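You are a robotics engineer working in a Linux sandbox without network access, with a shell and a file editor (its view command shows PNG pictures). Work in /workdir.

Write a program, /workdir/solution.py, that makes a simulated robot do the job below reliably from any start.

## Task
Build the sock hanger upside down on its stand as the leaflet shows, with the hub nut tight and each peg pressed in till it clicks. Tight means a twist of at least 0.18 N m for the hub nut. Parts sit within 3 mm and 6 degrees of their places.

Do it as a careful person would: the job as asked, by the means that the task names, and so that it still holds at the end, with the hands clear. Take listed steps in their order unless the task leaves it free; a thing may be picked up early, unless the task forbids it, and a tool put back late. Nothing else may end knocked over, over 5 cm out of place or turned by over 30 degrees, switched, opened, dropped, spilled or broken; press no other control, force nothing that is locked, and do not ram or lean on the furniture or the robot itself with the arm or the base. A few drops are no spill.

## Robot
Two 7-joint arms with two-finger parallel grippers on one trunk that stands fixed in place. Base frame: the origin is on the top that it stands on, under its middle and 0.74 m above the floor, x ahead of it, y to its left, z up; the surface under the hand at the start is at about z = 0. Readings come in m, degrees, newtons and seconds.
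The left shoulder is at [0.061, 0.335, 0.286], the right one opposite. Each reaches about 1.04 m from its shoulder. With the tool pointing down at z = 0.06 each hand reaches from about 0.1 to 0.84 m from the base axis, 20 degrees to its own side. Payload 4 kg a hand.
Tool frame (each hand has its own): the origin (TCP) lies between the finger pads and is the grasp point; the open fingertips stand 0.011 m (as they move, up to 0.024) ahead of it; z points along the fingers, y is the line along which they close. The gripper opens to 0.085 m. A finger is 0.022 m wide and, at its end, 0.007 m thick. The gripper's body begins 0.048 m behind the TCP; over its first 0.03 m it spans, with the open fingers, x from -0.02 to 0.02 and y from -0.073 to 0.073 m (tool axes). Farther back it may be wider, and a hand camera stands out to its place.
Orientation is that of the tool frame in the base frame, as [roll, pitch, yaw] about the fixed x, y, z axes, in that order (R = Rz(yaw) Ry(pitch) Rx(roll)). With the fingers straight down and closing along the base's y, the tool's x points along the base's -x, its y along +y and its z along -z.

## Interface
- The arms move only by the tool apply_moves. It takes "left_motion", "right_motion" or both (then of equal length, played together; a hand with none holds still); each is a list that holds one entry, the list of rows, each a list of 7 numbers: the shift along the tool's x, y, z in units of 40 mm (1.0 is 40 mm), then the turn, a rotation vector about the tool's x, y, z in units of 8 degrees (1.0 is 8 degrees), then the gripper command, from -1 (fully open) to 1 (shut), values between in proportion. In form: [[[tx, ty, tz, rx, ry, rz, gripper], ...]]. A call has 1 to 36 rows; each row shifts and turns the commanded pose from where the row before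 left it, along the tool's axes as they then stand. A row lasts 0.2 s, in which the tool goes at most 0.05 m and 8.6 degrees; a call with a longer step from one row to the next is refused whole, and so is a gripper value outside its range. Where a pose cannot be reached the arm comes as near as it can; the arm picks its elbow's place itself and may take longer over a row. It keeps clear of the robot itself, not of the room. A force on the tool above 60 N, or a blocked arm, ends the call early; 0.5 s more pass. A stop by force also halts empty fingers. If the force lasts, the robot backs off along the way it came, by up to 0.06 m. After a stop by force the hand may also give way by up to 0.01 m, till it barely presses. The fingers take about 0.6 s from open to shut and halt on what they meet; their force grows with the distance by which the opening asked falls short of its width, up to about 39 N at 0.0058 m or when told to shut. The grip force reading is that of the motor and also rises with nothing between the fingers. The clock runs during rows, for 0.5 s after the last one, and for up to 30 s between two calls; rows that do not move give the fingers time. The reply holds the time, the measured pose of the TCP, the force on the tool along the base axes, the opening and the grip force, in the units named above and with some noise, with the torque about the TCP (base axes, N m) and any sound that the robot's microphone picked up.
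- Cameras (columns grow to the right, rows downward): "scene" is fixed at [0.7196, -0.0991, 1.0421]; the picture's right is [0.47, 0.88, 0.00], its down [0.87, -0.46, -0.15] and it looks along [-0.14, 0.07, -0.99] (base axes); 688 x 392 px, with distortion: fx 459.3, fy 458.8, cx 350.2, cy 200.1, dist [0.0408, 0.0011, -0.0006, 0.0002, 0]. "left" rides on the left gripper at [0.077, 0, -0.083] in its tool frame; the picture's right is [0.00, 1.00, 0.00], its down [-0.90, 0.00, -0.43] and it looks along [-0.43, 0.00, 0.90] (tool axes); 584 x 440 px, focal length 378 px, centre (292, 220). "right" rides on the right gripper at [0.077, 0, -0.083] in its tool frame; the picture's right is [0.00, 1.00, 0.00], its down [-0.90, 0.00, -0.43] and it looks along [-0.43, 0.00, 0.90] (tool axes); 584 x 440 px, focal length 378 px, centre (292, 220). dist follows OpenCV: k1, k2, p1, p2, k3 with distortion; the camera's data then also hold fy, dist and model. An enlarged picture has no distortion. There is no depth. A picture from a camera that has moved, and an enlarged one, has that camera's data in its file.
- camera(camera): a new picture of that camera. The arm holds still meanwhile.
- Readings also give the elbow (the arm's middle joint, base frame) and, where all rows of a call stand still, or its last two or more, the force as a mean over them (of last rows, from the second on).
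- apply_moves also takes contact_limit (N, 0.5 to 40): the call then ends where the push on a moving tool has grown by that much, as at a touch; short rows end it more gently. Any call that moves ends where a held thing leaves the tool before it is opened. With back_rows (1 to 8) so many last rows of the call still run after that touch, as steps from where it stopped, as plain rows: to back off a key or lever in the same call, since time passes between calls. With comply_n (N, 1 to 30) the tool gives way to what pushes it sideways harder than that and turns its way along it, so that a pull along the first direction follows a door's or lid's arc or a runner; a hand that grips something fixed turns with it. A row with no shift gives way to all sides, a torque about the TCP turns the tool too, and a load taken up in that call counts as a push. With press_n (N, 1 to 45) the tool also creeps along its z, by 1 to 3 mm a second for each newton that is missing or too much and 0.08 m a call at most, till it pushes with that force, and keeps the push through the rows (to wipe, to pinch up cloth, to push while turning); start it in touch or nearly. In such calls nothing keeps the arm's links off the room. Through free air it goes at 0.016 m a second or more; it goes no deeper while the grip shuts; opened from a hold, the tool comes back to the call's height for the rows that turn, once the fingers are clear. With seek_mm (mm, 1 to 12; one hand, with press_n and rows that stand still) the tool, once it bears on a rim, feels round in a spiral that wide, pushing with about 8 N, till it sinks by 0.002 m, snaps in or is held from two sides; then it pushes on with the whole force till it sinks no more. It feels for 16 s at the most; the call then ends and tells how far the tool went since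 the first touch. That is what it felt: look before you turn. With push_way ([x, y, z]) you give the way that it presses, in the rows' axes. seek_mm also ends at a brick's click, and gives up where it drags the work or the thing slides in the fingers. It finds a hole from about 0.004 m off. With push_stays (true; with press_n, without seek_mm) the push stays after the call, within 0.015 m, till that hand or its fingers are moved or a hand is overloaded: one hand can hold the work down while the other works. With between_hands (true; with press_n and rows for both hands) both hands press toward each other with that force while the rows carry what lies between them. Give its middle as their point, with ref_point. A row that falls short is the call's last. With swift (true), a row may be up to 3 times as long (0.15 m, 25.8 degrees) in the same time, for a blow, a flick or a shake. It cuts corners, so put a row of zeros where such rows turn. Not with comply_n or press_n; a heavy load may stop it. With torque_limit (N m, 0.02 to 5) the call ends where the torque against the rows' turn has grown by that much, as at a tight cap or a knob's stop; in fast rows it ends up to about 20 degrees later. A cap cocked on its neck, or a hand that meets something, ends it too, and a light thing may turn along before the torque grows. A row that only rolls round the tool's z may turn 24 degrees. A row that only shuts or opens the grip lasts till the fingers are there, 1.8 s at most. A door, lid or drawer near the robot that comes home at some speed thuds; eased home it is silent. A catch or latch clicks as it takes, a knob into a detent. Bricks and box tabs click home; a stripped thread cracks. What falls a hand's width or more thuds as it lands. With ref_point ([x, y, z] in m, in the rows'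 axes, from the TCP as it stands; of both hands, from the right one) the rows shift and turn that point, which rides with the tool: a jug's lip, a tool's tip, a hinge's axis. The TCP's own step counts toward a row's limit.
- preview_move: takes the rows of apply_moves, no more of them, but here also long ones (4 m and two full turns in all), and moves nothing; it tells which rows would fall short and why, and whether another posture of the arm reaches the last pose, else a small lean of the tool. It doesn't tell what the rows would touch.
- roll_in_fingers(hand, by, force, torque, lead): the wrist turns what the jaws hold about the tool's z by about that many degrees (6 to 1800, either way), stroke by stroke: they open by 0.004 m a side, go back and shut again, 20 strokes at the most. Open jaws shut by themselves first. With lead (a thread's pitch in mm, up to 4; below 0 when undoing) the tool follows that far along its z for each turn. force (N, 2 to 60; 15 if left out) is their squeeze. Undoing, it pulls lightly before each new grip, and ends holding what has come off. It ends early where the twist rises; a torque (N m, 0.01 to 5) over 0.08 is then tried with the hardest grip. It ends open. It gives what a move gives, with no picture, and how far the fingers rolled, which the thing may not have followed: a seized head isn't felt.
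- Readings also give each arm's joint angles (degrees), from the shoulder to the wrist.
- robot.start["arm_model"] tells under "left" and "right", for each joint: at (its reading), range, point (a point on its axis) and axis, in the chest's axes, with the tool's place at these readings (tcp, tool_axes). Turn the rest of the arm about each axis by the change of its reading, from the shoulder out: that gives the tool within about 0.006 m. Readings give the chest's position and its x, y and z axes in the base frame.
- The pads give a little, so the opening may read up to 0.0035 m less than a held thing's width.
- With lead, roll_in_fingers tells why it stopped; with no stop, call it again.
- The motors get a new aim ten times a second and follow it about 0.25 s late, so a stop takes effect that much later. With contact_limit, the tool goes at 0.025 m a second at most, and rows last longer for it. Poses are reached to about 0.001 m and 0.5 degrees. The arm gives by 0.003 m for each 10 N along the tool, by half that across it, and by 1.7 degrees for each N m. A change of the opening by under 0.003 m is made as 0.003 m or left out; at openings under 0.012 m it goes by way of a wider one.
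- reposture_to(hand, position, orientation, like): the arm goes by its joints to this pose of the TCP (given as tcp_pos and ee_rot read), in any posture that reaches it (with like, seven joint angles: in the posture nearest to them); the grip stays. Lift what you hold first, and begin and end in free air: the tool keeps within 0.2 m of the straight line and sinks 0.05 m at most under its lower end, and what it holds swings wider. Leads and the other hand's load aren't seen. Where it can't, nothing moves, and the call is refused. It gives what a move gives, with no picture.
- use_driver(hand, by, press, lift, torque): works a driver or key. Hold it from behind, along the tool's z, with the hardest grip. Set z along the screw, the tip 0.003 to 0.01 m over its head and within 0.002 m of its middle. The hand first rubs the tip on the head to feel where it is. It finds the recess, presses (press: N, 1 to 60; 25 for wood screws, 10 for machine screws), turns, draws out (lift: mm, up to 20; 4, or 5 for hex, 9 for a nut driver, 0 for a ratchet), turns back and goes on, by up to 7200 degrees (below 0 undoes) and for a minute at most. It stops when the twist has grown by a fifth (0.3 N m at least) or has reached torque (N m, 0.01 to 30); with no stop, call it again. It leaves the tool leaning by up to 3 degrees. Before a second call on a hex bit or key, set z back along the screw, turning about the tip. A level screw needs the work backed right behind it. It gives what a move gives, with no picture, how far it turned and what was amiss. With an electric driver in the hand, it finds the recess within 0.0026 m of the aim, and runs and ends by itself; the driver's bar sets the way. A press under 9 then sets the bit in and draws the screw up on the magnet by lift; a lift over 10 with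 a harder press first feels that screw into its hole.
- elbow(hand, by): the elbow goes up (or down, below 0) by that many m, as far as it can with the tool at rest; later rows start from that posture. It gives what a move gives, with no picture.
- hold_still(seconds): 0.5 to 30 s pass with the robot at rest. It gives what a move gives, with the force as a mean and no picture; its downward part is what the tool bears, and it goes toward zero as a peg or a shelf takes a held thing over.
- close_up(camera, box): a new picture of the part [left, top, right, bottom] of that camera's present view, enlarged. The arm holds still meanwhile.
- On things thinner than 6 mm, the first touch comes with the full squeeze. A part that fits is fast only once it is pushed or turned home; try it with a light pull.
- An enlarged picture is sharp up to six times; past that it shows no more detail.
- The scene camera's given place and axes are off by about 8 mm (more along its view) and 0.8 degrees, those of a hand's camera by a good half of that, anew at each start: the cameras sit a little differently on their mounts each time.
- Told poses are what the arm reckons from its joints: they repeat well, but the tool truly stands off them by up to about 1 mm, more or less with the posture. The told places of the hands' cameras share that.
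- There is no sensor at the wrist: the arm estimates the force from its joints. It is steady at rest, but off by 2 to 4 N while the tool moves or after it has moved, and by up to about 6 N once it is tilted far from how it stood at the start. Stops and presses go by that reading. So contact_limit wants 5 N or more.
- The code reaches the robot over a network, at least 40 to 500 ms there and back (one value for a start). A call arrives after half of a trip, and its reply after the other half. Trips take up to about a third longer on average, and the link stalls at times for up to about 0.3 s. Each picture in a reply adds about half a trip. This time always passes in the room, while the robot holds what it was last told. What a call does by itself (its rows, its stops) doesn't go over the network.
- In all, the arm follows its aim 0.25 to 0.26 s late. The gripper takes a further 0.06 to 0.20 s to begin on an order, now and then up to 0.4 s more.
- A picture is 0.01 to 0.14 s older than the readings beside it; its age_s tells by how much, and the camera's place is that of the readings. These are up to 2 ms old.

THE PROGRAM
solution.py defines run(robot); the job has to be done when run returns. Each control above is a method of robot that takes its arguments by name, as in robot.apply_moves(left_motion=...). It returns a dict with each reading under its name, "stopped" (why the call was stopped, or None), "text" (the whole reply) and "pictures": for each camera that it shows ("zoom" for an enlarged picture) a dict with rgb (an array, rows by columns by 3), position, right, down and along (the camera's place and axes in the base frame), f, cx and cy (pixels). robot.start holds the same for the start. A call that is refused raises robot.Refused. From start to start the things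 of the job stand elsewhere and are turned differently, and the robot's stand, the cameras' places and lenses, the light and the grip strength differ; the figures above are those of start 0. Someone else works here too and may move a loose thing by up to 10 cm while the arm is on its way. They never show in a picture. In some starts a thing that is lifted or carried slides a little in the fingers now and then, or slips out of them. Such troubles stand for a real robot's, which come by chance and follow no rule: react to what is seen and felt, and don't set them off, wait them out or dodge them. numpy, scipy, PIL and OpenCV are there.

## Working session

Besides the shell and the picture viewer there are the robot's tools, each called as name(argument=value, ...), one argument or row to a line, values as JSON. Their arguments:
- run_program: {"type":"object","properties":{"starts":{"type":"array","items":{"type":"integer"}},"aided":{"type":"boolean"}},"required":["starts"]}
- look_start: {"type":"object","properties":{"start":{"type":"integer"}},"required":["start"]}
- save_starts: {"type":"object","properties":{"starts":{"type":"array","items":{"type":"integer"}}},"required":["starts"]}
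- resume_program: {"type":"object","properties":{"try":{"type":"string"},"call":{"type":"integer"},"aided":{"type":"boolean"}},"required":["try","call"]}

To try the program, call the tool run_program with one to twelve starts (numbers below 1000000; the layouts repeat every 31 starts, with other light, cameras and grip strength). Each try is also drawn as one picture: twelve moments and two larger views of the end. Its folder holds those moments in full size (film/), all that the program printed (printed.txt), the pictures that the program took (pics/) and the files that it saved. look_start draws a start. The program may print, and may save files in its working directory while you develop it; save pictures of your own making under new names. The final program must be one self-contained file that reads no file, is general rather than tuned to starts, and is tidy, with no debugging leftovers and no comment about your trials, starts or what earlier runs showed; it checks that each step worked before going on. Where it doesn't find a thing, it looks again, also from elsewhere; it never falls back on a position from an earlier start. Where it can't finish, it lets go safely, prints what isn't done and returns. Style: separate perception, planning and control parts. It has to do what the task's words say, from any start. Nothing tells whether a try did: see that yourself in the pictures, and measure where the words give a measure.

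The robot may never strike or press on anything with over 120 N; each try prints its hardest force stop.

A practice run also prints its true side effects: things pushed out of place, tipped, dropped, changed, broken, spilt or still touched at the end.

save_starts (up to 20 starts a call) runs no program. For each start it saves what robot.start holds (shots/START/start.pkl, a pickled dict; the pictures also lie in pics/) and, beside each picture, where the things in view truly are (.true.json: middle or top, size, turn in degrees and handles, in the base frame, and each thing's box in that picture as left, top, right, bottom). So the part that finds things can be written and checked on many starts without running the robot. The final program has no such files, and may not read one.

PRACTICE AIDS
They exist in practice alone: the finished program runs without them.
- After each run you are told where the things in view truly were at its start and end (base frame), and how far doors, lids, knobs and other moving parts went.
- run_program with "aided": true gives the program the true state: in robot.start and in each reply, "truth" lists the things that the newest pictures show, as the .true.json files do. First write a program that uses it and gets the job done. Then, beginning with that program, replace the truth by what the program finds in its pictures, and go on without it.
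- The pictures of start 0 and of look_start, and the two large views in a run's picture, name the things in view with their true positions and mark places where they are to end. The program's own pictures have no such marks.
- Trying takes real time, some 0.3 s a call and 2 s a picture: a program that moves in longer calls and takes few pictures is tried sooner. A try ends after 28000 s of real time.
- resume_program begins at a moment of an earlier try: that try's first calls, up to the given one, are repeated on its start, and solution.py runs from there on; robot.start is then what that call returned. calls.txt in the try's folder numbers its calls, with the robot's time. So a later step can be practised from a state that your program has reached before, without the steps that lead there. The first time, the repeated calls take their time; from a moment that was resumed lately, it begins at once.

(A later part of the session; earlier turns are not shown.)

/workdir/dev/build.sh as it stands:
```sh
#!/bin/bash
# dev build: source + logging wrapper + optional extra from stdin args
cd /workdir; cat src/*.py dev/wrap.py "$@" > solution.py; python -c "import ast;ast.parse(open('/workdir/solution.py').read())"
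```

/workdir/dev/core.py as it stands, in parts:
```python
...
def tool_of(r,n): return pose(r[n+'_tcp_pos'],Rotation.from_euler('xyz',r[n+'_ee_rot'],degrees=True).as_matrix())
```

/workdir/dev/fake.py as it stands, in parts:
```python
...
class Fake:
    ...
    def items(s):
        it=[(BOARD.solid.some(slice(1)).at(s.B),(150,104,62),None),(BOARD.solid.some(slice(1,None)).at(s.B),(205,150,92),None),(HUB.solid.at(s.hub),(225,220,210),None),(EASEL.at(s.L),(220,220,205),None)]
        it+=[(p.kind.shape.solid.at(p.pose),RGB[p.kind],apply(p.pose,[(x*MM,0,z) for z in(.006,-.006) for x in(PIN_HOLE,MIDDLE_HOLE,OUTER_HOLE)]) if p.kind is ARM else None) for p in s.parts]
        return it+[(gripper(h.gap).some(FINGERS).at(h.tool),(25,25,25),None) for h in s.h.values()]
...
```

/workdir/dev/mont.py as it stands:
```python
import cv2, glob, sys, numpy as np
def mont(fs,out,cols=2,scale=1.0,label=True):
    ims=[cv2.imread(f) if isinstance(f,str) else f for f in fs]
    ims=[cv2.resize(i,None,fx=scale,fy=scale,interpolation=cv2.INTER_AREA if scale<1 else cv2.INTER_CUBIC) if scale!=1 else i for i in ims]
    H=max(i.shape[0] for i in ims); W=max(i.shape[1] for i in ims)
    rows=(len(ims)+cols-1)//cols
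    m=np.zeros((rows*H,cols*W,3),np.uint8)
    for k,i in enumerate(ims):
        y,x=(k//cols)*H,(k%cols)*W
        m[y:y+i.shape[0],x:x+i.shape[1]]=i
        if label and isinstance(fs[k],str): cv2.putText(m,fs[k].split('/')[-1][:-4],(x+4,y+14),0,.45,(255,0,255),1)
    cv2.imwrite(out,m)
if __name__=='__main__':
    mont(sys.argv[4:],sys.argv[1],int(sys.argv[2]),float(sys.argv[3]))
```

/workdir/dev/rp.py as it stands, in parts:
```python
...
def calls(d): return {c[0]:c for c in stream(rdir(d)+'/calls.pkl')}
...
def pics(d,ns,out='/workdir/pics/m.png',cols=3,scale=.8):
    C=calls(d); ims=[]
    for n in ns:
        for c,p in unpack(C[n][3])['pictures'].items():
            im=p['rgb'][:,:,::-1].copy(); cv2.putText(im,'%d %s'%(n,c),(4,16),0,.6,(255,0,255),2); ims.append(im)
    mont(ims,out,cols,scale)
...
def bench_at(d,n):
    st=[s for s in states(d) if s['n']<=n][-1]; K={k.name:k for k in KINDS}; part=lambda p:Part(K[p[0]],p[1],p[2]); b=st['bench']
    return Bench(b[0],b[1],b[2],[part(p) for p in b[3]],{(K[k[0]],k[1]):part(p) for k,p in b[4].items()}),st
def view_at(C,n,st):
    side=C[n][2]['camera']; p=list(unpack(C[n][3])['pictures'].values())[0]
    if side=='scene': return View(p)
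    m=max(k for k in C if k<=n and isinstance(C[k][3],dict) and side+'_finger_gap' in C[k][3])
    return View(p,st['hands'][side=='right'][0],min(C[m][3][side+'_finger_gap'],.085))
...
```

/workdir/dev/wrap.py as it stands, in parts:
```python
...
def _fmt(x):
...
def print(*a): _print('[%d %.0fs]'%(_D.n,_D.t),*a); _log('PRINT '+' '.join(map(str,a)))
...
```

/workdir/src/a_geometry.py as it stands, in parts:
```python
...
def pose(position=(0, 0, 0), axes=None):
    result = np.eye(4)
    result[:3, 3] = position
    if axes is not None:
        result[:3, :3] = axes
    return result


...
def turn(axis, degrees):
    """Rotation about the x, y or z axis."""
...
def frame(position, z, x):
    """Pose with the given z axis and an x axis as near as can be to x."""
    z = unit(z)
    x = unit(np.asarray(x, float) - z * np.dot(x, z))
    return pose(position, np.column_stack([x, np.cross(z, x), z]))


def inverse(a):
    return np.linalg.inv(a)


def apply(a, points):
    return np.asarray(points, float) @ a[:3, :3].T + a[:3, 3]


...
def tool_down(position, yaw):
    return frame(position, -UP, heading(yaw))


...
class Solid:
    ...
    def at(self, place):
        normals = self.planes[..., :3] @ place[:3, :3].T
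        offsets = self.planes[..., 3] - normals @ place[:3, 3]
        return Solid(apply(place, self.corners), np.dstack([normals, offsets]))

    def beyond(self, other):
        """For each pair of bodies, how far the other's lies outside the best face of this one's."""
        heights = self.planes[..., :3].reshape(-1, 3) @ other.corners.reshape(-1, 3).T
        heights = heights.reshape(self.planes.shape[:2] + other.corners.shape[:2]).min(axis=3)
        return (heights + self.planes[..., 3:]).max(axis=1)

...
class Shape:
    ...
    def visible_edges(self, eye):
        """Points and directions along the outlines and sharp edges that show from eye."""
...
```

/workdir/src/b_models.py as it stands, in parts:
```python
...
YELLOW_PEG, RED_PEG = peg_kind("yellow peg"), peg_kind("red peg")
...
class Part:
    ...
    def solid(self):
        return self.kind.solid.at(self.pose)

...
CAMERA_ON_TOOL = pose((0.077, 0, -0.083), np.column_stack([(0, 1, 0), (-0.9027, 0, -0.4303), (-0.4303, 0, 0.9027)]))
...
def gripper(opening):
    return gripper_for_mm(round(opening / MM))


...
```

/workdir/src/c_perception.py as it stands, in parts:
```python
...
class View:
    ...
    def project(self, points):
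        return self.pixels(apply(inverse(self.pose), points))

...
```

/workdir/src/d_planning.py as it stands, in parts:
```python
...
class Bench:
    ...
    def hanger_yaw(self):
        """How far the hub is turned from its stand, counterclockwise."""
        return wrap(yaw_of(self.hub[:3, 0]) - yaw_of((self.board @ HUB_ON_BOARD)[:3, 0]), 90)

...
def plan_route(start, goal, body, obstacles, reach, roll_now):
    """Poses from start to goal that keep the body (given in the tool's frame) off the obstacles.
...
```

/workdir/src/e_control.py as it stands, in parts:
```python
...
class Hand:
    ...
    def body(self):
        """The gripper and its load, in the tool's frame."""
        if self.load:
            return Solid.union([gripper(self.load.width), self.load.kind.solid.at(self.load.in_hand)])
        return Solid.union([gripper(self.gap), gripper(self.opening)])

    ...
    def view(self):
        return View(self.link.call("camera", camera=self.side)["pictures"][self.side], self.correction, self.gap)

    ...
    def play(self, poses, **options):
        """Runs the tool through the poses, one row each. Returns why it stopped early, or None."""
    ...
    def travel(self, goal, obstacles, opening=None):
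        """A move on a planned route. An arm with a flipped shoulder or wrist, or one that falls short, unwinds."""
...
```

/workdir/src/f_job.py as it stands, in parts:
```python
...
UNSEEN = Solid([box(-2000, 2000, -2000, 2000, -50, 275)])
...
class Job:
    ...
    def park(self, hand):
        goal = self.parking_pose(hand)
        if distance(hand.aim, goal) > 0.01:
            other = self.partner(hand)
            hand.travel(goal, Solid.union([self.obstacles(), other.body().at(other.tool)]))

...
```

View /workdir/pics/m.png

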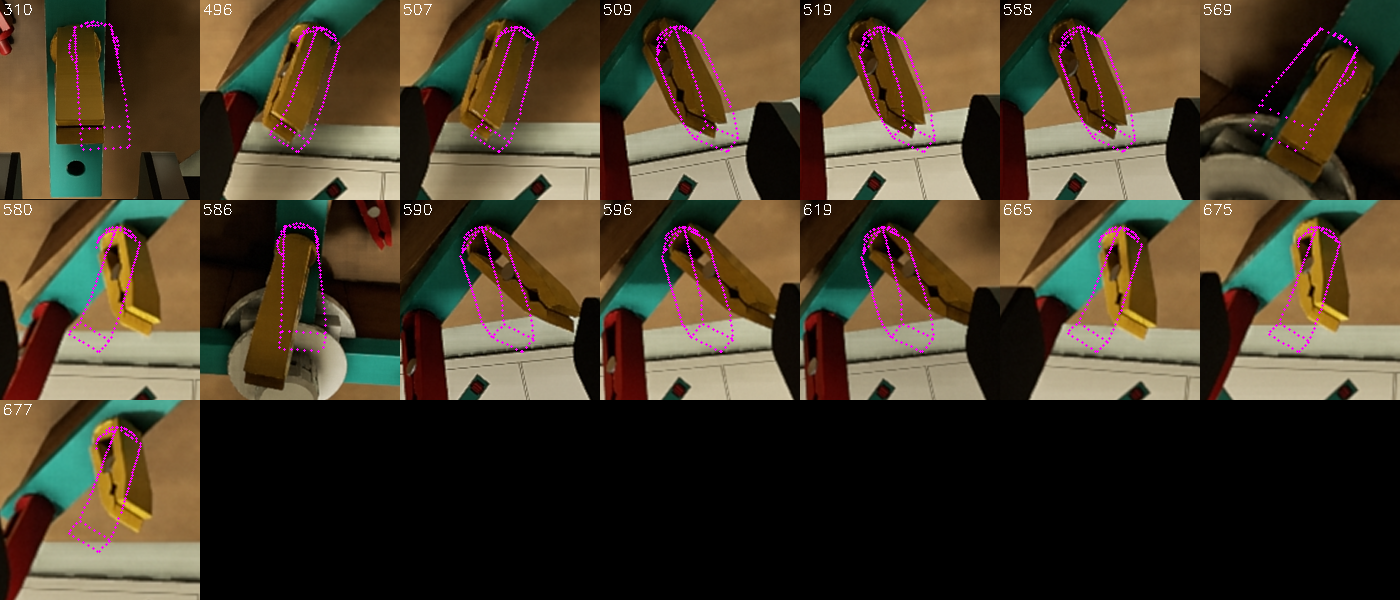

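```bash
cd /workdir/dev; ./tr 019_start1 555 632 175 | grep -v "fit_pose\|STATE\|close_up\|camera\|shut_on\|inspect ->" | cut -c1-175
```

```text
555 1054.7 peg_height -> 0.00335
555 1054.7 press_peg -> True
555 1054.7 PRINT Fitted red peg 3 of 4.
555 1054.7 fit (red peg, 3)
556 1057.6 # R mv9 +2.9s <450.6 -420.9 330.4 y70.1 t0> g25.9 F[0, 1, 0] q-61,30,-78,86,30,87,53 
556 1057.6 inspect (left, red<485.2 66.6 20.0 y166.5 t87> s0.82)
557 1060.7 # L mv11 +3.1s <485.9 65.8 180.2 y-10.7 t0> g85.1 F[-1, 1, 0] q10,38,-36,85,23,65,-40 
558 1060.7 find_parts -> (yellow<368.6 7.5 19.0 y-173.5 t87> s0.36, red<484.1 67.4 19.0 y162.5 t87> s0.57)
559 1060.7 locate -> red<484.7 66.2 19.6 y166.7 t88> s0.83
559 1060.7 pick (left, red<484.7 66.2 19.6 y166.7 t88> s0.83)
559 1060.7 plan_grasp -> Grasp(<486.8 74.4 43.5 y161.9 t25> o21 w15 c13.7)
559 1060.7 plan_drag -> (<488.0 68.0 55.5 y60.0 t30>, [0.015, 0.026, 0.0])
559 1060.7 drag (left, <488.0 68.0 55.5 y60.0 t30>, [0.015, 0.026, 0.0])
560 1067.4 # L mv14 +6.7s <494.0 79.9 79.6 y59.7 t30> g0.0 F[-2, 1, 1] q-5,52,-31,88,-7,52,-72 
561 1068.5 # L mv2 +1.1s <486.5 68.6 60.7 y59.7 t30> g0.0 F[-1, 1, 0] q-4,53,-30,90,-7,49,-72 
562 1069.6 # L mv2 +1.1s <488.7 67.9 61.0 y60.4 t30> g0.0 F[-1, 1, 0] q-4,53,-30,89,-7,49,-72 
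563 1070.6 # L mv2 +1.0s <487.7 67.4 59.8 y59.7 t30> g0.0 F[-1, 2, 0] q-3,53,-30,90,-7,49,-72 
564 1071.8 # L mv2 cl=6 +1.2s <488.1 69.0 51.5 y60.0 t30> g0.0 F[-1, 1, 1] q-4,54,-30,90,-7,47,-72 
564 1071.8 feel -> -7.235e-05
565 1074.5 # L mv10 press_n=7 push_way=(0.5, 0, 0.866) +2.7s <502.4 94.2 38.5 y60.0 t30> g0.0 F[-2, 0, -1] q-6,56,-30,89,-6,48,-69 
565 1074.5 wipe -> None
566 1075.5 # L mv2 +1.0s <509.9 106.6 63.6 y60.0 t30> g0.0 F[-2, 0, 0] q-8,54,-30,87,-7,52,-69 
566 1075.5 PRINT Trying again: the red peg had to be drawn clear first.
566 1075.5 fit (red peg, 3)
567 1078.4 # L mv10 +2.9s <451.0 419.3 332.0 y79.8 t0> g0.0 F[-2, 0, 1] q-25,13,-15,87,4,80,-71 
567 1078.4 inspect (right, red<484.7 66.2 19.6 y166.7 t88> s0.83)
568 1081.8 # R mv13 +3.4s <486.7 65.6 179.5 y169.8 t0> g85.1 F[0, 0, -1] q16,61,-72,65,56,88,94 
569 1081.8 find_parts -> (yellow<506.2 -17.3 18.1 y-138.0 t87> s0.38, red<485.8 64.7 18.1 y162.0 t87> s0.58)
570 1081.8 locate -> red<484.9 64.5 19.3 y167.4 t90> s0.62
570 1081.8 pick (right, red<484.9 64.5 19.3 y167.4 t90> s0.62)
570 1081.8 plan_grasp -> None
570 1081.8 plan_drag -> (<483.8 69.4 52.4 y30.0 t30>, [0.015, 0.026, 0.0])
570 1081.8 drag (right, <483.8 69.4 52.4 y30.0 t30>, [0.015, 0.026, 0.0])
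571 1093.8 # R mv25 +12.0s <476.1 81.1 76.5 y30.2 t30> g0.0 F[2, 1, -1] q45,65,-34,57,54,90,-50 
572 1094.9 # R mv2 +1.1s <483.4 72.0 66.1 y29.9 t30> g0.0 F[2, 2, 12] q43,66,-34,58,54,88,-50 
573 1096.0 # R mv2 +1.1s <484.9 71.7 66.1 y30.0 t29> g0.0 F[3, 5, 26] q43,65,-34,58,54,87,-50 
574 1097.1 # R mv2 +1.1s <484.8 71.4 65.5 y29.7 t29> g0.0 F[3, 4, 36] q43,65,-34,58,54,87,-50 
574 1097.1 PRINT Trying again: the right hand was held up.
574 1097.1 fit (red peg, 3)
574 1097.1 search (red peg)
575 1102.3 # R mv21 +5.2s <440.7 -422.4 312.2 y-59.3 t3> g0.0 F[0, -1, 1] q-34,12,-24,94,5,73,-51 
576 1103.4 # R mv2 +1.1s <449.8 -419.4 329.5 y-60.2 t0> g0.0 F[1, 0, 0] q-31,14,-24,87,6,80,-53 
577 1103.4 find_parts -> (yellow<425.9 17.3 18.1 y-156.0 t87> s0.45, red<479.8 64.5 18.1 y168.0 t87> s0.64)
578 1107.4 # R mv10 +4.0s <507.5 -9.9 208.7 y-0.3 t0> g85.1 F[1, 0, 0] q17,42,-37,71,25,75,-54 
579 1108.5 # R mv2 +1.1s <505.4 -10.7 211.2 y0.2 t0> g85.1 F[0, -1, 0] q16,42,-38,72,25,74,-53 
580 1108.5 find_parts -> (yellow<380.2 35.1 17.7 y-174.1 t87> s0.74, yellow<384.2 -103.5 17.7 y-156.1 t87> s0.47, red<484.3 63.6 17.7 y167.9 t87> s0.60, red<342.5 94.2 17.7 y1
580 1108.5 inspect (right, red<342.5 94.2 17.7 y155.9 t87> s0.60)
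581 1112.0 # R mv9 +3.5s <344.0 92.5 138.0 y-23.8 t0> g85.1 F[-1, 0, 0] q38,40,-31,87,23,59,-99 
582 1112.0 find_parts -> (red<416.6 60.9 17.9 y138.0 t87> s0.33)
583 1119.2 # R mv27 +7.2s <418.3 59.1 137.7 y138.0 t0> g85.1 F[0, -1, 0] q15,58,-68,82,54,76,52 
584 1119.2 find_parts -> (yellow<528.1 -39.6 17.9 y144.0 t87> s0.77, yellow<550.4 -71.2 17.9 y132.0 t87> s0.73, red<454.0 30.4 17.9 y144.0 t87> s0.69, red<480.2 0.6 17.9 y138.
585 1121.4 # R mv3 +2.2s <455.3 28.7 138.7 y144.0 t0> g85.1 F[0, -1, 2] q10,58,-69,81,55,77,63 
586 1121.4 find_parts -> (yellow<496.4 -7.0 17.8 y144.0 t87> s0.76, yellow<532.7 -54.7 17.8 y132.0 t87> s0.72, yellow<544.5 -46.8 17.8 y138.0 t87> s0.72, yellow<535.0 -182.4 1
587 1121.4 locate -> red<445.0 32.7 21.3 y140.9 t88> s0.51
587 1121.4 locate -> red<473.7 9.7 5.6 y-39.8 t84> s0.86
587 1121.4 locate -> red<482.6 64.7 20.7 y167.1 t83> s0.94
587 1121.4 pick (right, red<445.0 32.7 21.3 y140.9 t88> s0.51)
587 1121.4 plan_grasp -> None
587 1121.4 plan_drag -> None
587 1121.4 PRINT Trying again: the right hand finds no grasp on the red peg.
587 1121.4 fit (red peg, 3)
588 1135.3 # R mv16 +13.9s <450.3 -420.8 329.9 y50.0 t0> g85.1 F[1, -1, 0] q-60,28,-74,86,27,86,36 
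588 1135.3 inspect (left, red<482.6 64.7 20.7 y167.1 t83> s0.94)
589 1138.6 # L mv12 +3.3s <485.0 63.3 180.5 y-10.0 t0> g85.1 F[-2, 0, 0] q10,38,-38,85,25,65,-42 
590 1138.6 find_parts -> (arm<555.8 65.6 18.9 y-131.5 t0> s0.39, yellow<369.0 -13.4 19.0 y-143.5 t87> s0.77, yellow<355.2 -7.8 19.0 y-131.5 t87> s0.55, yellow<526.7 32.0 19.0 
591 1138.6 locate -> red<443.8 32.5 19.2 y141.3 t87> s0.00
591 1138.6 locate -> red<484.9 65.1 19.9 y167.9 t89> s0.84
591 1138.6 pick (left, red<484.9 65.1 19.9 y167.9 t89> s0.84)
591 1138.6 plan_grasp -> Grasp(<490.4 72.4 43.9 y-16.7 t24> o24 w15 c11.0)
591 1138.6 approach (left, red<484.9 65.1 19.9 y167.9 t89> s0.84, <490.4 72.4 43.9 y-16.7 t24>, 0.024)
592 1143.2 # L mv7 +4.6s <500.3 79.5 70.0 y-16.9 t24> g24.3 F[-1, 1, 0] q-4,59,-44,78,16,65,-20 
593 1143.2 PRINT Trying again: the red peg has moved.
593 1143.2 fit (red peg, 3)
594 1146.3 # L mv10 +3.1s <450.5 419.4 332.3 y30.0 t0> g24.3 F[-1, 0, 0] q-40,16,-37,87,10,80,-27 
594 1146.3 inspect (right, red<484.9 65.1 19.9 y167.9 t89> s0.84)
595 1150.2 # R mv12 +3.9s <487.3 63.2 180.0 y-9.2 t0> g85.1 F[1, 0, 1] q25,48,-39,66,29,75,-70 
596 1150.2 find_parts -> (yellow<374.4 -9.6 17.9 y-144.1 t87> s0.74, yellow<358.7 -7.9 17.9 y-132.1 t87> s0.57, yellow<414.3 -123.8 17.9 y-138.1 t87> s0.55, red<484.1 63.8 17.
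597 1150.2 locate -> red<484.9 63.9 18.5 y166.8 t88> s0.77
597 1150.2 pick (right, red<484.9 63.9 18.5 y166.8 t88> s0.77)
597 1150.2 plan_grasp -> Grasp(<499.5 70.4 42.5 y-13.2 t22> o29 w15 c18.8)
597 1150.2 approach (right, red<484.9 63.9 18.5 y166.8 t88> s0.77, <499.5 70.4 42.5 y-13.2 t22>, 0.029)
598 1155.8 # R mv10 +5.6s <503.3 78.7 68.8 y-13.2 t22> g28.8 F[1, -1, -2] q41,73,-30,31,35,101,-69 
600 1157.4 # R mv2 +1.6s <501.7 75.0 58.7 y-13.7 t22> g28.8 F[1, 1, -1] q40,73,-30,33,35,99,-70 
601 1158.4 # R mv2 +1.0s <501.0 77.2 57.9 y-13.2 t22> g28.8 F[1, 1, -2] q40,73,-30,33,35,99,-69 
602 1160.2 # R mv2 +1.8s <500.2 77.2 58.0 y-13.7 t22> g28.8 F[1, 1, -2] q40,73,-30,33,35,99,-70 
602 1160.2 approach -> <498.8 70.8 42.5 y-13.5 t22>
603 1161.8 # R mv2 cl=6 +1.6s <499.1 70.4 42.5 y-13.7 t22> g28.8 F[2, 2, -1] q40,73,-29,36,35,96,-71 
603 1161.8 feel -> -0.0001094
604 1163.1 # R mv1 +1.3s <499.9 71.7 45.6 y-13.2 t21> g0.0 F[2, 2, 3] q40,73,-29,36,35,96,-70 
605 1164.8 # R mv1 +1.7s <499.8 71.8 45.6 y-13.2 t21> g28.8 F[1, 0, 0] q40,73,-29,36,35,96,-70 
606 1165.8 # R mv2 +1.0s <502.3 80.5 68.9 y-13.2 t21> g28.8 F[1, 0, -1] q41,73,-29,30,34,100,-68 
606 1165.8 PRINT Trying again: the fingers missed the red peg.
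606 1165.8 fit (red peg, 3)
606 1165.8 inspect (right, red<349.9 63.8 19.0 y174.5 t87> s0.39)
607 1167.2 # R mv3 +1.4s <507.7 98.3 114.1 y-13.2 t22> g28.8 F[2, 1, 0] q46,77,-27,11,35,113,-62 
608 1168.9 # R mv11 +1.7s <507.6 98.0 135.5 y-13.2 t22> g85.1 F[-1, 0, -2] q47,78,-26,5,35,117,-59 
609 1170.0 # R mv8 +1.1s <507.6 98.0 135.2 y-13.2 t22> g85.1 F[-1, 0, -2] q47,78,-26,5,35,117,-59 
610 1171.5 # R mv6 +1.5s <506.7 97.8 140.1 y-13.2 t22> g85.1 F[1, 1, -2] q47,77,-26,6,35,117,-60 
611 1173.5 # R mv6 +2.0s <508.5 96.9 360.0 y16.9 t16> g85.1 F[0, -2, 0] q26,50,-44,28,18,103,-34 
612 1176.8 # R reposture_to position=(0.4612, -0.3286, 0.3657) like=(0, 12, 0, 82, 0, 86, 0) orientation=(180, 0.001389, -0.002015) +3.3s <460.9 -328.7 365.3 y0.1 t0> g85.1 F[
613 1180.0 # R mv11 +3.2s <352.1 62.4 137.1 y-5.7 t0> g85.1 F[1, 1, 0] q47,35,-10,92,7,54,-65 
614 1180.0 find_parts -> (red<396.4 72.7 17.9 y149.9 t87> s0.39)
615 1187.2 # R mv26 +7.2s <398.9 70.2 135.9 y150.0 t0> g85.1 F[0, -2, 2] q25,47,-46,83,36,65,73 
616 1188.3 # R mv2 +1.1s <397.7 72.0 137.7 y149.6 t0> g85.1 q25,47,-46,83,36,65,72 
617 1188.3 find_parts -> (yellow<547.7 -39.4 18.2 y143.9 t87> s0.82, red<517.6 8.3 18.2 y155.9 t87> s0.79, red<473.7 30.4 18.2 y155.9 t87> s0.76)
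618 1194.7 # R mv23 +6.4s <485.3 63.8 178.9 y-10.8 t0> g85.1 F[0, 0, 1] q39,43,-7,68,5,70,-57 
619 1194.7 find_parts -> (yellow<380.5 -5.7 17.8 y-144.1 t87> s0.74, yellow<360.8 -6.0 17.8 y-132.1 t87> s0.52, yellow<424.5 -115.9 17.8 y-138.1 t87> s0.44, red<482.3 57.7 17.
620 1194.7 locate -> red<504.1 11.3 7.2 y-23.9 t87> s0.31
620 1194.7 locate -> red<484.0 57.4 18.8 y169.3 t87> s0.78
620 1194.7 pick (right, red<484.0 57.4 18.8 y169.3 t87> s0.78)
620 1194.7 plan_grasp -> None
620 1194.7 plan_drag -> (<495.0 60.7 53.3 y30.0 t30>, [0.013, 0.048, 0.0])
620 1194.7 drag (right, <495.0 60.7 53.3 y30.0 t30>, [0.013, 0.048, 0.0])
621 1205.1 # R mv7 +10.4s <487.9 73.2 77.5 y30.0 t30> g0.0 F[3, 1, -1] q56,60,-2,58,29,78,-38 
622 1206.2 # R mv2 +1.1s <494.7 60.9 58.0 y29.9 t30> g0.0 F[2, 0, -2] q55,61,-2,61,30,75,-38 
623 1207.4 # R mv2 cl=6 +1.2s <495.1 60.4 48.9 y29.9 t30> g0.0 F[2, 0, -1] q55,62,-2,61,30,74,-39 
623 1207.4 feel -> -0.0004371
624 1210.7 # R mv13 press_n=7 push_way=(0, -0.5, 0.866) +3.3s <508.6 108.7 47.1 y29.7 t30> g0.0 F[2, -3, 9] q57,69,-2,44,29,83,-35 
624 1210.7 wipe -> None
625 1211.8 # R mv2 +1.1s <500.6 121.6 65.7 y29.7 t30> g0.0 F[2, 2, -1] q58,69,-2,41,28,86,-34 
626 1212.8 # R mv2 +1.0s <501.2 121.0 71.2 y29.7 t31> g0.0 F[1, 1, -1] q58,69,-2,40,28,88,-34 
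626 1212.8 PRINT Trying again: the red peg had to be drawn clear first.
626 1212.8 fit (red peg, 3)
627 1215.8 # R mv20 +3.0s <502.0 121.0 271.4 y29.8 t30> g0.0 F[3, 0, -1] q58,67,1,6,29,118,-16 
628 1220.0 # R mv13 +4.2s <450.2 -419.8 330.1 y-49.9 t0> g0.0 q3,13,20,88,-4,80,-32 
628 1220.0 inspect (left, red<484.0 57.4 18.8 y169.3 t87> s0.78)
629 1224.1 # L mv15 +4.1s <486.0 56.4 138.7 y-7.9 t0> g85.1 F[-2, 0, 1] q10,43,-40,87,30,61,-49 
630 1224.1 find_parts -> (arm<554.5 67.1 19.1 y-131.5 t0> s0.38, yellow<353.4 -7.8 19.2 y-149.5 t87> s0.79, yellow<529.0 43.8 19.2 y-149.5 t87> s0.49, red<500.1 113.2 19.2 y16
631 1227.7 # L mv9 +3.6s <502.5 111.9 140.1 y-17.4 t0> g85.1 F[-2, 0, 1] q1,42,-43,90,32,61,-35 
632 1227.7 find_parts -> (arm<553.1 50.8 19.0 y-131.4 t0> s0.46, yellow<372.3 -26.3 19.1 y-143.4 t87> s0.74, yellow<518.4 2.8 19.1 y-125.4 t87> s0.51, red<498.6 112.8 19.1 y16
```

```bash
cd /workdir/dev; python -c "
from rp import *
pics('019_start1',[558,569,586,596,619,632],cols=3,scale=.8)"
```

```text
(no output)
```

View /workdir/pics/m.png

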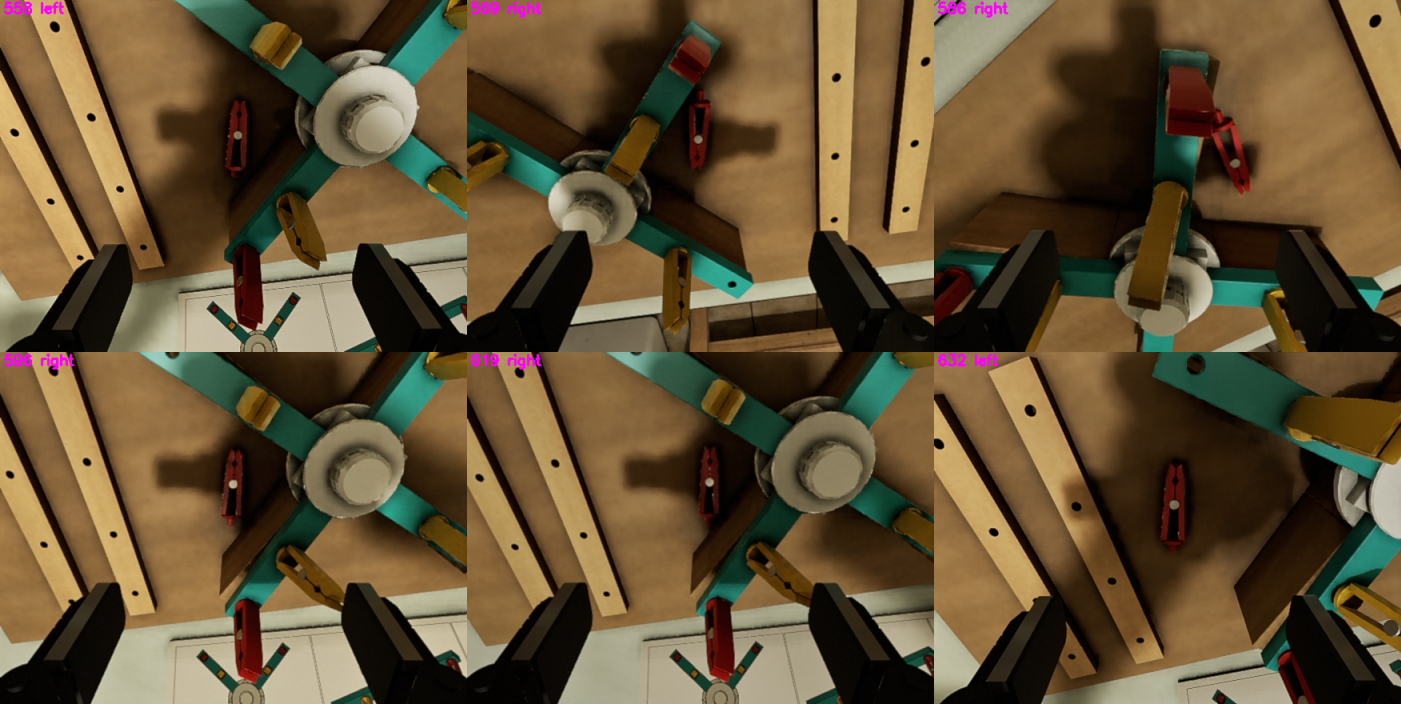

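```bash
cd /workdir/dev; python - <<'E'
from rp import *
C=calls('019_start1'); b,st=bench_at('019_start1',570); print(st['n'], b.hanger_yaw())
def tool(n,s='right'):
    r=C[n][3]; return pose(r[s+'_tcp_pos'],Rotation.from_euler('xyz',r[s+'_ee_rot'],degrees=True).as_matrix())
for n in (571,572,574):
    T=tool(n); G=gripper(0).at(T)
    for k,p in b.fitted.items():
        g=np.maximum(p.solid().beyond(G),G.beyond(p.solid()).T).min(axis=0)
        if g.min()<.02: print(n,k[0].name,k[1],(g*1000).round(0))
    P=b.fitted[YELLOW_PEG,0].pose; print('peg top in tool',apply(inverse(T),apply(P,[0,0,-.0335]))*1000)
    P=b.fitted[RED_PEG,0].pose; print('red top in tool',apply(inverse(T),apply(P,[0,0,-.0335]))*1000)
E
python -c "
import cv2,numpy as np
a=cv2.imread('/workdir/runs/019_start1/film/10_1162s.png'); print(a.shape); cv2.imwrite('/workdir/pics/m.png',a)"
```

```text
555 -1.003168770807747
571 arm 0 [ 19.  20.  20.  24.  18.  24.  22.  29.  15.  18.  20.  44.  50. 112.  78.]
571 yellow peg 0 [20. 23. 21. 28. 19. 28. 20. 33. 19. 22. 17. 24. 30. 92. 82.]
571 red peg 0 [33. 33. 34. 34. 31. 30. 31. 30. 24. 24. 24. 30.  8. 68. 84.]
peg top in tool [-39.369  56.923 -45.635]
red top in tool [-52.311  15.095 -69.778]
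572 arm 0 [17. 19. 18. 22. 16. 22. 15. 28. 14. 17. 12. 30. 36. 98. 77.]
572 yellow peg 0 [22. 22. 23. 23. 19. 26. 19. 32. 17. 21. 16. 20. 15. 77. 76.]
572 red peg 0 [35. 35. 36. 36. 33. 32. 40. 32. 27. 26. 26. 32.  8. 53. 86.]
peg top in tool [-41.641  51.559 -60.595]
red top in tool [-54.835   9.493 -84.183]
574 arm 0 [18. 20. 19. 23. 17. 23. 15. 29. 14. 17. 12. 29. 35. 97. 77.]
574 yellow peg 0 [23. 23. 24. 24. 20. 27. 20. 33. 16. 21. 16. 20. 13. 75. 75.]
574 red peg 0 [36. 36. 37. 37. 34. 33. 41. 33. 28. 27. 27. 33.  8. 52. 87.]
peg top in tool [-42.103  50.482 -62.271]
red top in tool [-55.466   8.285 -85.528]
(400, 640, 3)
```

View /workdir/pics/m.png

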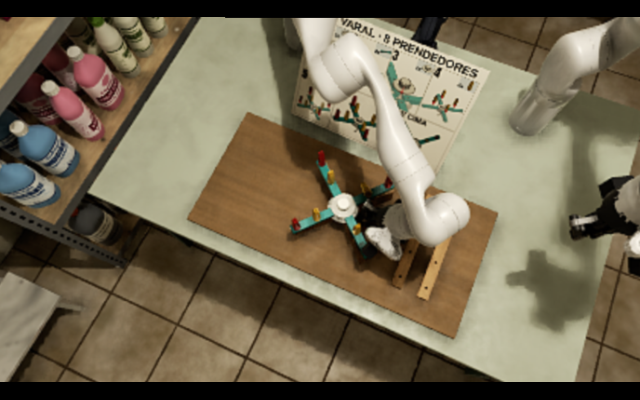

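```bash
cd /workdir/dev; sed -n '/^def draw/,/^def /p' core.py | head -20; python - <<'E'
from rp import *
C=calls('019_start1'); ims=[]
for n in (558,569,580):
    b,st=bench_at('019_start1',n); v=view_at(C,n,st); im=v.tones.astype(np.uint8)[:,:,::-1].copy()
    for p in b.fitted.values():
        e,_=p.kind.shape.visible_edges(apply(inverse(p.pose),v.eye))
        for q in v.project(apply(p.pose,e))[::2]: cv2.circle(im,tuple(q.round().astype(int)),1,(255,0,255),-1)
    ims.append(im); print(st['n'],b.hanger_yaw())
mont(ims,'/workdir/pics/m.png',3,.85)
E
```

```text
def draw(v,shape,W,im=None,col=(0,255,0),hidden_by=()):
    im=img(v) if im is None else im
    for u in Sight(v,shape,hidden_by).lay_out(inverse(v.pose)@W).round().astype(int): im[u[1],u[0]]=col
    return im
def draw_solid(v,solid,im,col=(255,0,255)):
def draw_parts(v,parts,im):
    for p in parts:
        l,w=p.kind.footprint
        u=v.project(apply(p.pose,[(l/2,w/2,0),(-l/2,w/2,0),(-l/2,-w/2,0),(l/2,-w/2,0)])).round().astype(np.int32)
        cv2.polylines(im,[u],True,COL[p.kind],1); cv2.putText(im,'%d'%(p.score*100),tuple(map(int,u[0])),0,.4,(0,255,0),1)
    return im
def tool_of(r,n): return pose(r[n+'_tcp_pos'],Rotation.from_euler('xyz',r[n+'_ee_rot'],degrees=True).as_matrix())
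555 -1.003168770807747
555 -1.003168770807747
555 -1.003168770807747
```

View /workdir/pics/m.png

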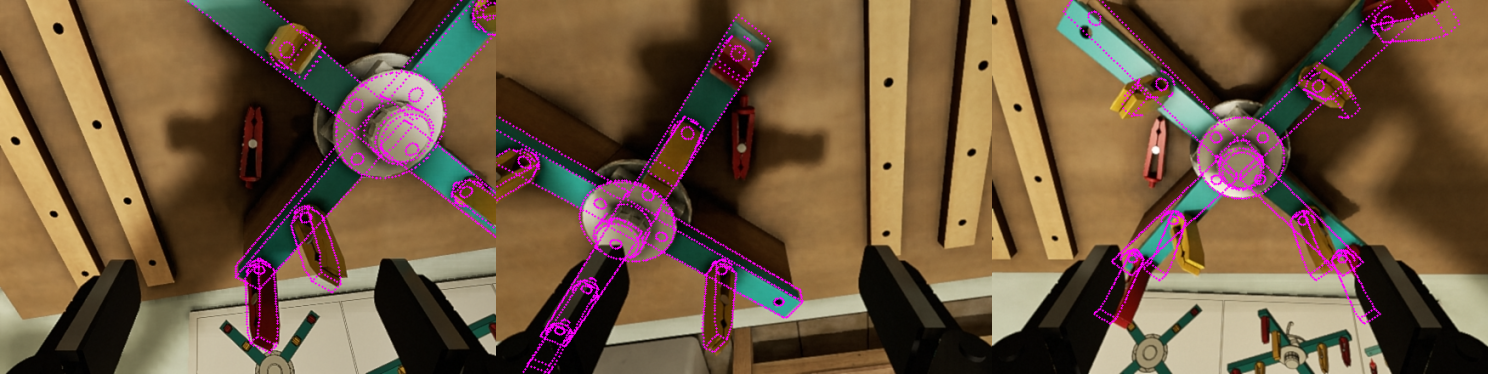

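```bash
cd /workdir/dev; cat > /tmp/x.py <<'E'
def _plain_run(robot):
    job=Job(robot); L,R=job.hands
    for h in job.hands: job.park(h)
    cam=frame((0.5,-0.10,0.50),(0,1,-0.15),(1,0,0))
    tool=cam@inverse(CAMERA_ON_TOOL)
    if tool[2,2]>0: cam=cam@turn('z',180); tool=cam@inverse(CAMERA_ON_TOOL)
    print(_fmt(tool))
    L.travel(tool_down((0.5,0.22,0.36),0),UNSEEN,0.03)
    R.play(plan_route(R.aim,tool,R.body(),UNSEEN,R.reach,R.roll)); R.view()
    for yaw in (45,90,-90):
        L.travel(tool_down((0.5,0.22,0.36),yaw),UNSEEN); R.view()
E
./build.sh /tmp/x.py
```

```text
(no output)
```

run_program(
  starts=[1],
)

```text
start 1: the program ran to its end; ended at 26 s after 11 calls; force stops 0; side effects: none; picture: runs/020_start1/film.png
truly, at the start (base frame, m): hanger arm middle [0.613, -0.28, 0.018], turned -45.0 degrees; hanger arm middle [0.541, -0.194, 0.018], turned -174.0 degrees; hanger arm middle [0.487, -0.315, 0.018], turned 85.0 degrees; hanger arm middle [0.349, -0.192, 0.018], turned -79.0 degrees; swivel peg middle [0.654, 0.303, 0.019], turned -166.0 degrees; swivel peg middle [0.525, 0.213, 0.019], turned 2.0 degrees; swivel peg middle [0.625, -0.067, 0.019], turned -111.0 degrees; swivel peg middle [0.539, 0.068, 0.019], turned 19.0 degrees; swivel peg middle [0.436, 0.116, 0.019], turned -23.0 degrees; swivel peg middle [0.427, 0.31, 0.019], turned -116.0 degrees; swivel peg middle [0.541, 0.139, 0.019], turned -11.0 degrees; swivel peg middle [0.305, 0.272, 0.007], turned -56.0 degrees; hub nut middle [0.681, 0.15, 0.019], turned 6.0 degrees; sock hanger leaflet middle [0.206, -0.04, 0.133], turned 88.0 degrees; hanger hub middle [0.505, -0.01, 0.055], turned 135.0 degrees; hanger work board middle [0.505, -0.01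, 0.038], turned 90.0 degrees
truly, at the end (base frame, m): hanger arm middle [0.613, -0.28, 0.018], turned -45.0 degrees; hanger arm middle [0.541, -0.194, 0.018], turned -174.0 degrees; hanger arm middle [0.487, -0.315, 0.018], turned 85.0 degrees; hanger arm middle [0.349, -0.192, 0.018], turned -79.0 degrees; swivel peg middle [0.654, 0.303, 0.019], turned -166.0 degrees; swivel peg middle [0.525, 0.213, 0.019], turned 2.0 degrees; swivel peg middle [0.625, -0.067, 0.019], turned -111.0 degrees; swivel peg middle [0.539, 0.068, 0.019], turned 19.0 degrees; swivel peg middle [0.436, 0.116, 0.019], turned -23.0 degrees; swivel peg middle [0.427, 0.31, 0.019], turned -116.0 degrees; swivel peg middle [0.541, 0.139, 0.019], turned -11.0 degrees; swivel peg middle [0.305, 0.272, 0.007], turned -56.0 degrees; hub nut middle [0.681, 0.15, 0.019], turned 6.0 degrees; hanger hub middle [0.505, -0.01, 0.055], turned 135.0 degrees; hanger work board middle [0.505, -0.01, 0.038], turned 90.0 degrees
[2 5s] <500.0 11.9 517.4 y-90.0 t56>
calls 11, t 25, cpu 0
```

```bash
cd /workdir/dev; python - <<'E'
from rp import *
C=calls('020_start1'); ims=[]
_,st=bench_at('019_start1',570)
for n in C:
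    if C[n][1]=='camera':
        v=view_at(C,n,st); im=v.tones.astype(np.uint8)[:,:,::-1].copy()
        T=tool_of(C[n-1][3],'left'); G=gripper(C[n-1][3]['left_finger_gap']).at(T)
        im=cv2.resize(im,None,fx=2,fy=2,interpolation=cv2.INTER_CUBIC)
        for c in G.corners: cv2.polylines(im,[cv2.convexHull((v.project(c)*2+.5).round().astype(np.int32))],True,(255,0,255),1)
        ims.append(im[:700,300:870])
cv2.imwrite('/workdir/pics/m.png',cv2.resize(np.hstack(ims),None,fx=.8,fy=.8,interpolation=cv2.INTER_AREA))
E
```

```text
(no output)
```

View /workdir/pics/m.png

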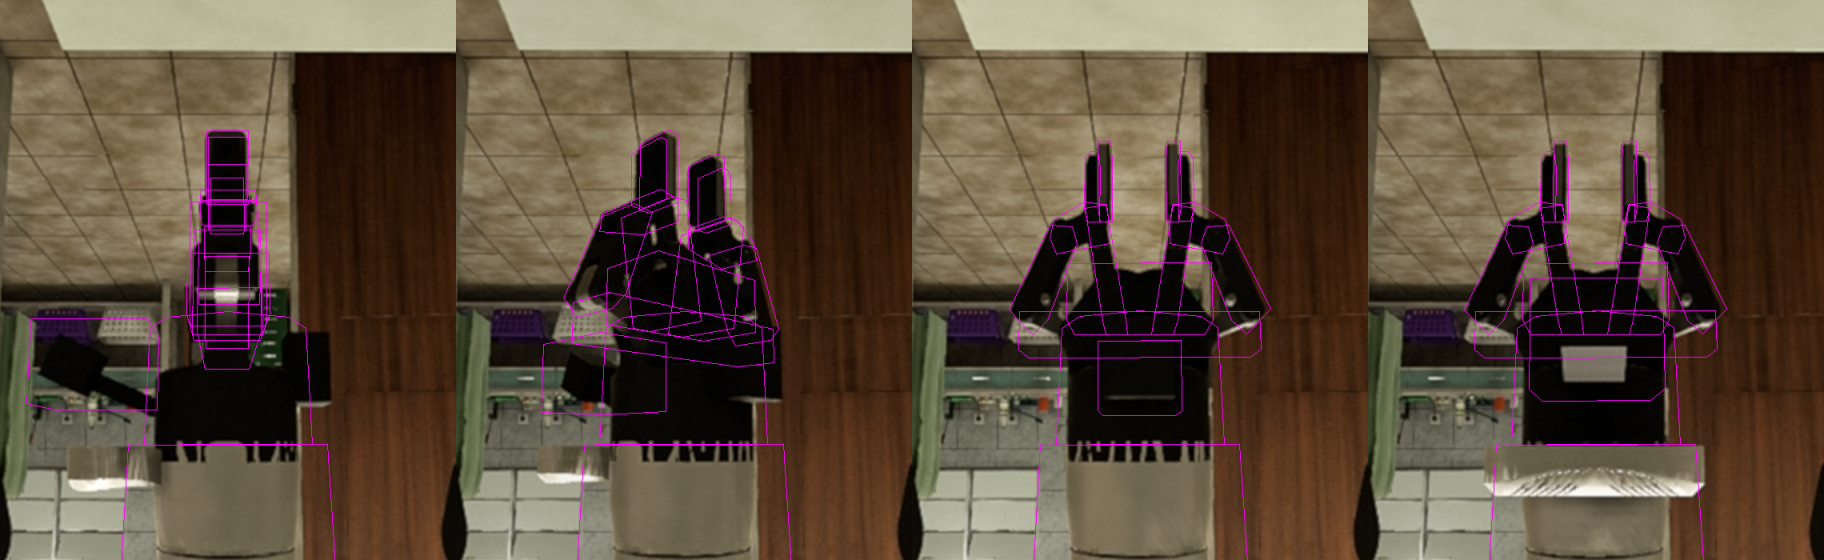

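```bash
cd /workdir/dev; ./tr 019_start2 316 362 210 | grep -v "fit_pose\|STATE\|# [LR] mv\|inspect ->" | cut -c1-210; python -c "
from rp import *
C=calls('019_start2'); ns=[n for n in C if 316<n<350 and C[n][1] in('camera','close_up')]; print(ns)
pics('019_start2',ns[:12],cols=4,scale=.68)"
```

```text
317 714.2 # camera scene
317 714.2 find_parts -> (red<301.7 204.2 18.1 y-177.0 t87> s0.82, red<358.3 59.1 18.1 y-153.0 t87> s0.82, red<367.2 302.0 18.1 y-141.0 t87> s0.80, red<158.6 52.6 18.1 y-111.0 t87> s0.79)
319 718.5 # camera right
319 718.5 find_parts -> (yellow<597.1 -35.8 17.8 y-87.0 t87> s0.53, red<357.7 61.7 17.8 y-153.0 t87> s0.85, red<171.0 44.9 17.8 y-153.0 t87> s0.34)
319 718.5 inspect (right, yellow<597.1 -35.8 17.8 y-87.0 t87> s0.53)
321 724.7 # camera right
321 724.7 find_parts -> (yellow<557.9 148.2 18.0 y-81.1 t87> s0.68)
322 724.7 # close_up right box=(140, 72, 428, 288)
322 724.7 locate -> yellow<597.0 -46.4 18.9 y92.8 t89> s0.31
322 724.7 find_parts -> (yellow<574.9 43.5 91.0 y-75.1 t87> s0.37)
322 724.7 locate -> yellow<567.4 70.4 90.9 y102.9 t86> s0.73
322 724.7 pick (right, yellow<567.4 70.4 90.9 y102.9 t86> s0.73)
322 724.7 plan_grasp -> Grasp(<567.3 76.2 111.5 y-77.1 t5> o29 w15 c1.2)
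322 724.7 approach (right, yellow<567.4 70.4 90.9 y102.9 t86> s0.73, <567.3 76.2 111.5 y-77.1 t5>, 0.029)
324 735.6 # close_up right box=(124, 113, 436, 347)
324 735.6 PRINT Trying again: the yellow peg has moved.
324 735.6 fit (yellow peg, 3)
325 740.1 inspect (left, yellow<567.4 70.4 90.9 y102.9 t86> s0.73)
327 743.8 # camera left
327 743.8 find_parts -> (red<358.3 63.3 18.5 y-152.3 t87> s0.82, red<358.8 308.8 18.5 y-128.3 t87> s0.74)
328 743.8 # close_up left box=(134, 49, 438, 278)
328 743.8 find_parts -> (red<420.6 223.2 91.5 y-128.3 t87> s0.61, red<422.1 48.5 91.5 y-152.3 t87> s0.61)
328 743.8 PRINT Trying again: the yellow peg is not where it was seen.
328 743.8 fit (yellow peg, 3)
328 743.8 search (yellow peg)
330 748.9 # camera scene
330 748.9 find_parts -> (red<357.0 59.1 18.5 y-152.3 t87> s0.82, red<299.9 204.9 18.5 y-176.3 t87> s0.81, red<362.8 302.1 18.5 y-140.3 t87> s0.80, red<157.3 50.1 18.5 y-110.3 t87> s0.79)
333 755.9 # camera right
333 755.9 find_parts -> (red<355.9 62.6 17.8 y-147.1 t87> s0.80)
335 758.6 # camera right
335 758.6 find_parts -> (red<361.3 65.0 18.0 y-153.1 t87> s0.76, red<321.7 210.7 18.0 y164.9 t87> s0.35, red<383.0 326.0 18.0 y-51.1 t87> s0.35)
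337 761.3 # camera right
337 761.3 find_parts -> (red<360.0 61.0 17.8 y-153.1 t87> s0.86, red<162.9 54.7 17.8 y-117.1 t87> s0.77, red<348.9 290.5 17.8 y-165.1 t87> s0.35)
339 764.0 # camera right
339 764.0 find_parts -> (red<356.1 62.4 18.0 y-147.1 t87> s0.75, red<163.3 49.2 18.0 y-111.1 t87> s0.73)
341 766.6 # camera right
341 766.6 find_parts -> (red<352.9 62.7 17.5 y-153.1 t87> s0.56)
343 770.2 # camera right
343 770.2 find_parts -> (hub nut<806.7 -242.3 12.0 y135.0 t0> s0.46, hub nut<769.8 -386.5 12.0 y135.0 t0> s0.51)
345 773.1 # camera right
345 773.1 find_parts -> ()
347 776.4 # camera right
347 776.4 find_parts -> ()
349 779.4 # camera right
349 779.4 find_parts -> (hub nut<641.6 -421.7 11.9 y134.9 t0> s0.56)
352 784.8 # camera left
352 784.8 find_parts -> (red<301.1 204.8 18.5 y-176.5 t87> s0.88, red<360.6 58.9 18.5 y-152.5 t87> s0.86, red<365.8 305.9 18.5 y-134.5 t87> s0.85)
354 787.9 # camera left
354 787.9 find_parts -> (red<159.0 55.8 18.6 y-110.4 t87> s0.84, red<301.6 210.5 18.6 y-176.4 t87> s0.83)
356 791.3 # camera left
356 791.3 find_parts -> (red<163.1 62.3 18.9 y-110.4 t87> s0.86, red<371.7 302.8 18.9 y-140.4 t87> s0.85, red<304.5 204.5 18.9 y177.6 t87> s0.81, red<365.7 59.9 18.9 y-152.4 t87> s0.76)
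360 802.2 # L reposture_to position=(0.4612, 0.329, 0.3658) like=(0, 12, 0, 82, 0, 86, 0) orientation=(180, -0.009936, 0.02991) +5.0s <461.3 329.4 365.9 y0.0 t0> g85.3 F[-2, -2, 0] q1,12,1,82,-0,86,0 
362 805.0 # camera left
362 805.0 find_parts -> (hub nut<136.7 160.4 12.5 y135.7 t0> s0.53, red<157.1 59.7 18.6 y-104.3 t87> s0.65)
362 805.0 PRINT Trying again: no loose yellow peg was found.
362 805.0 fit (yellow peg, 3)
362 805.0 search (yellow peg)
[317, 319, 321, 322, 324, 327, 328, 330, 333, 335, 337, 339, 341, 343, 345, 347, 349]
```

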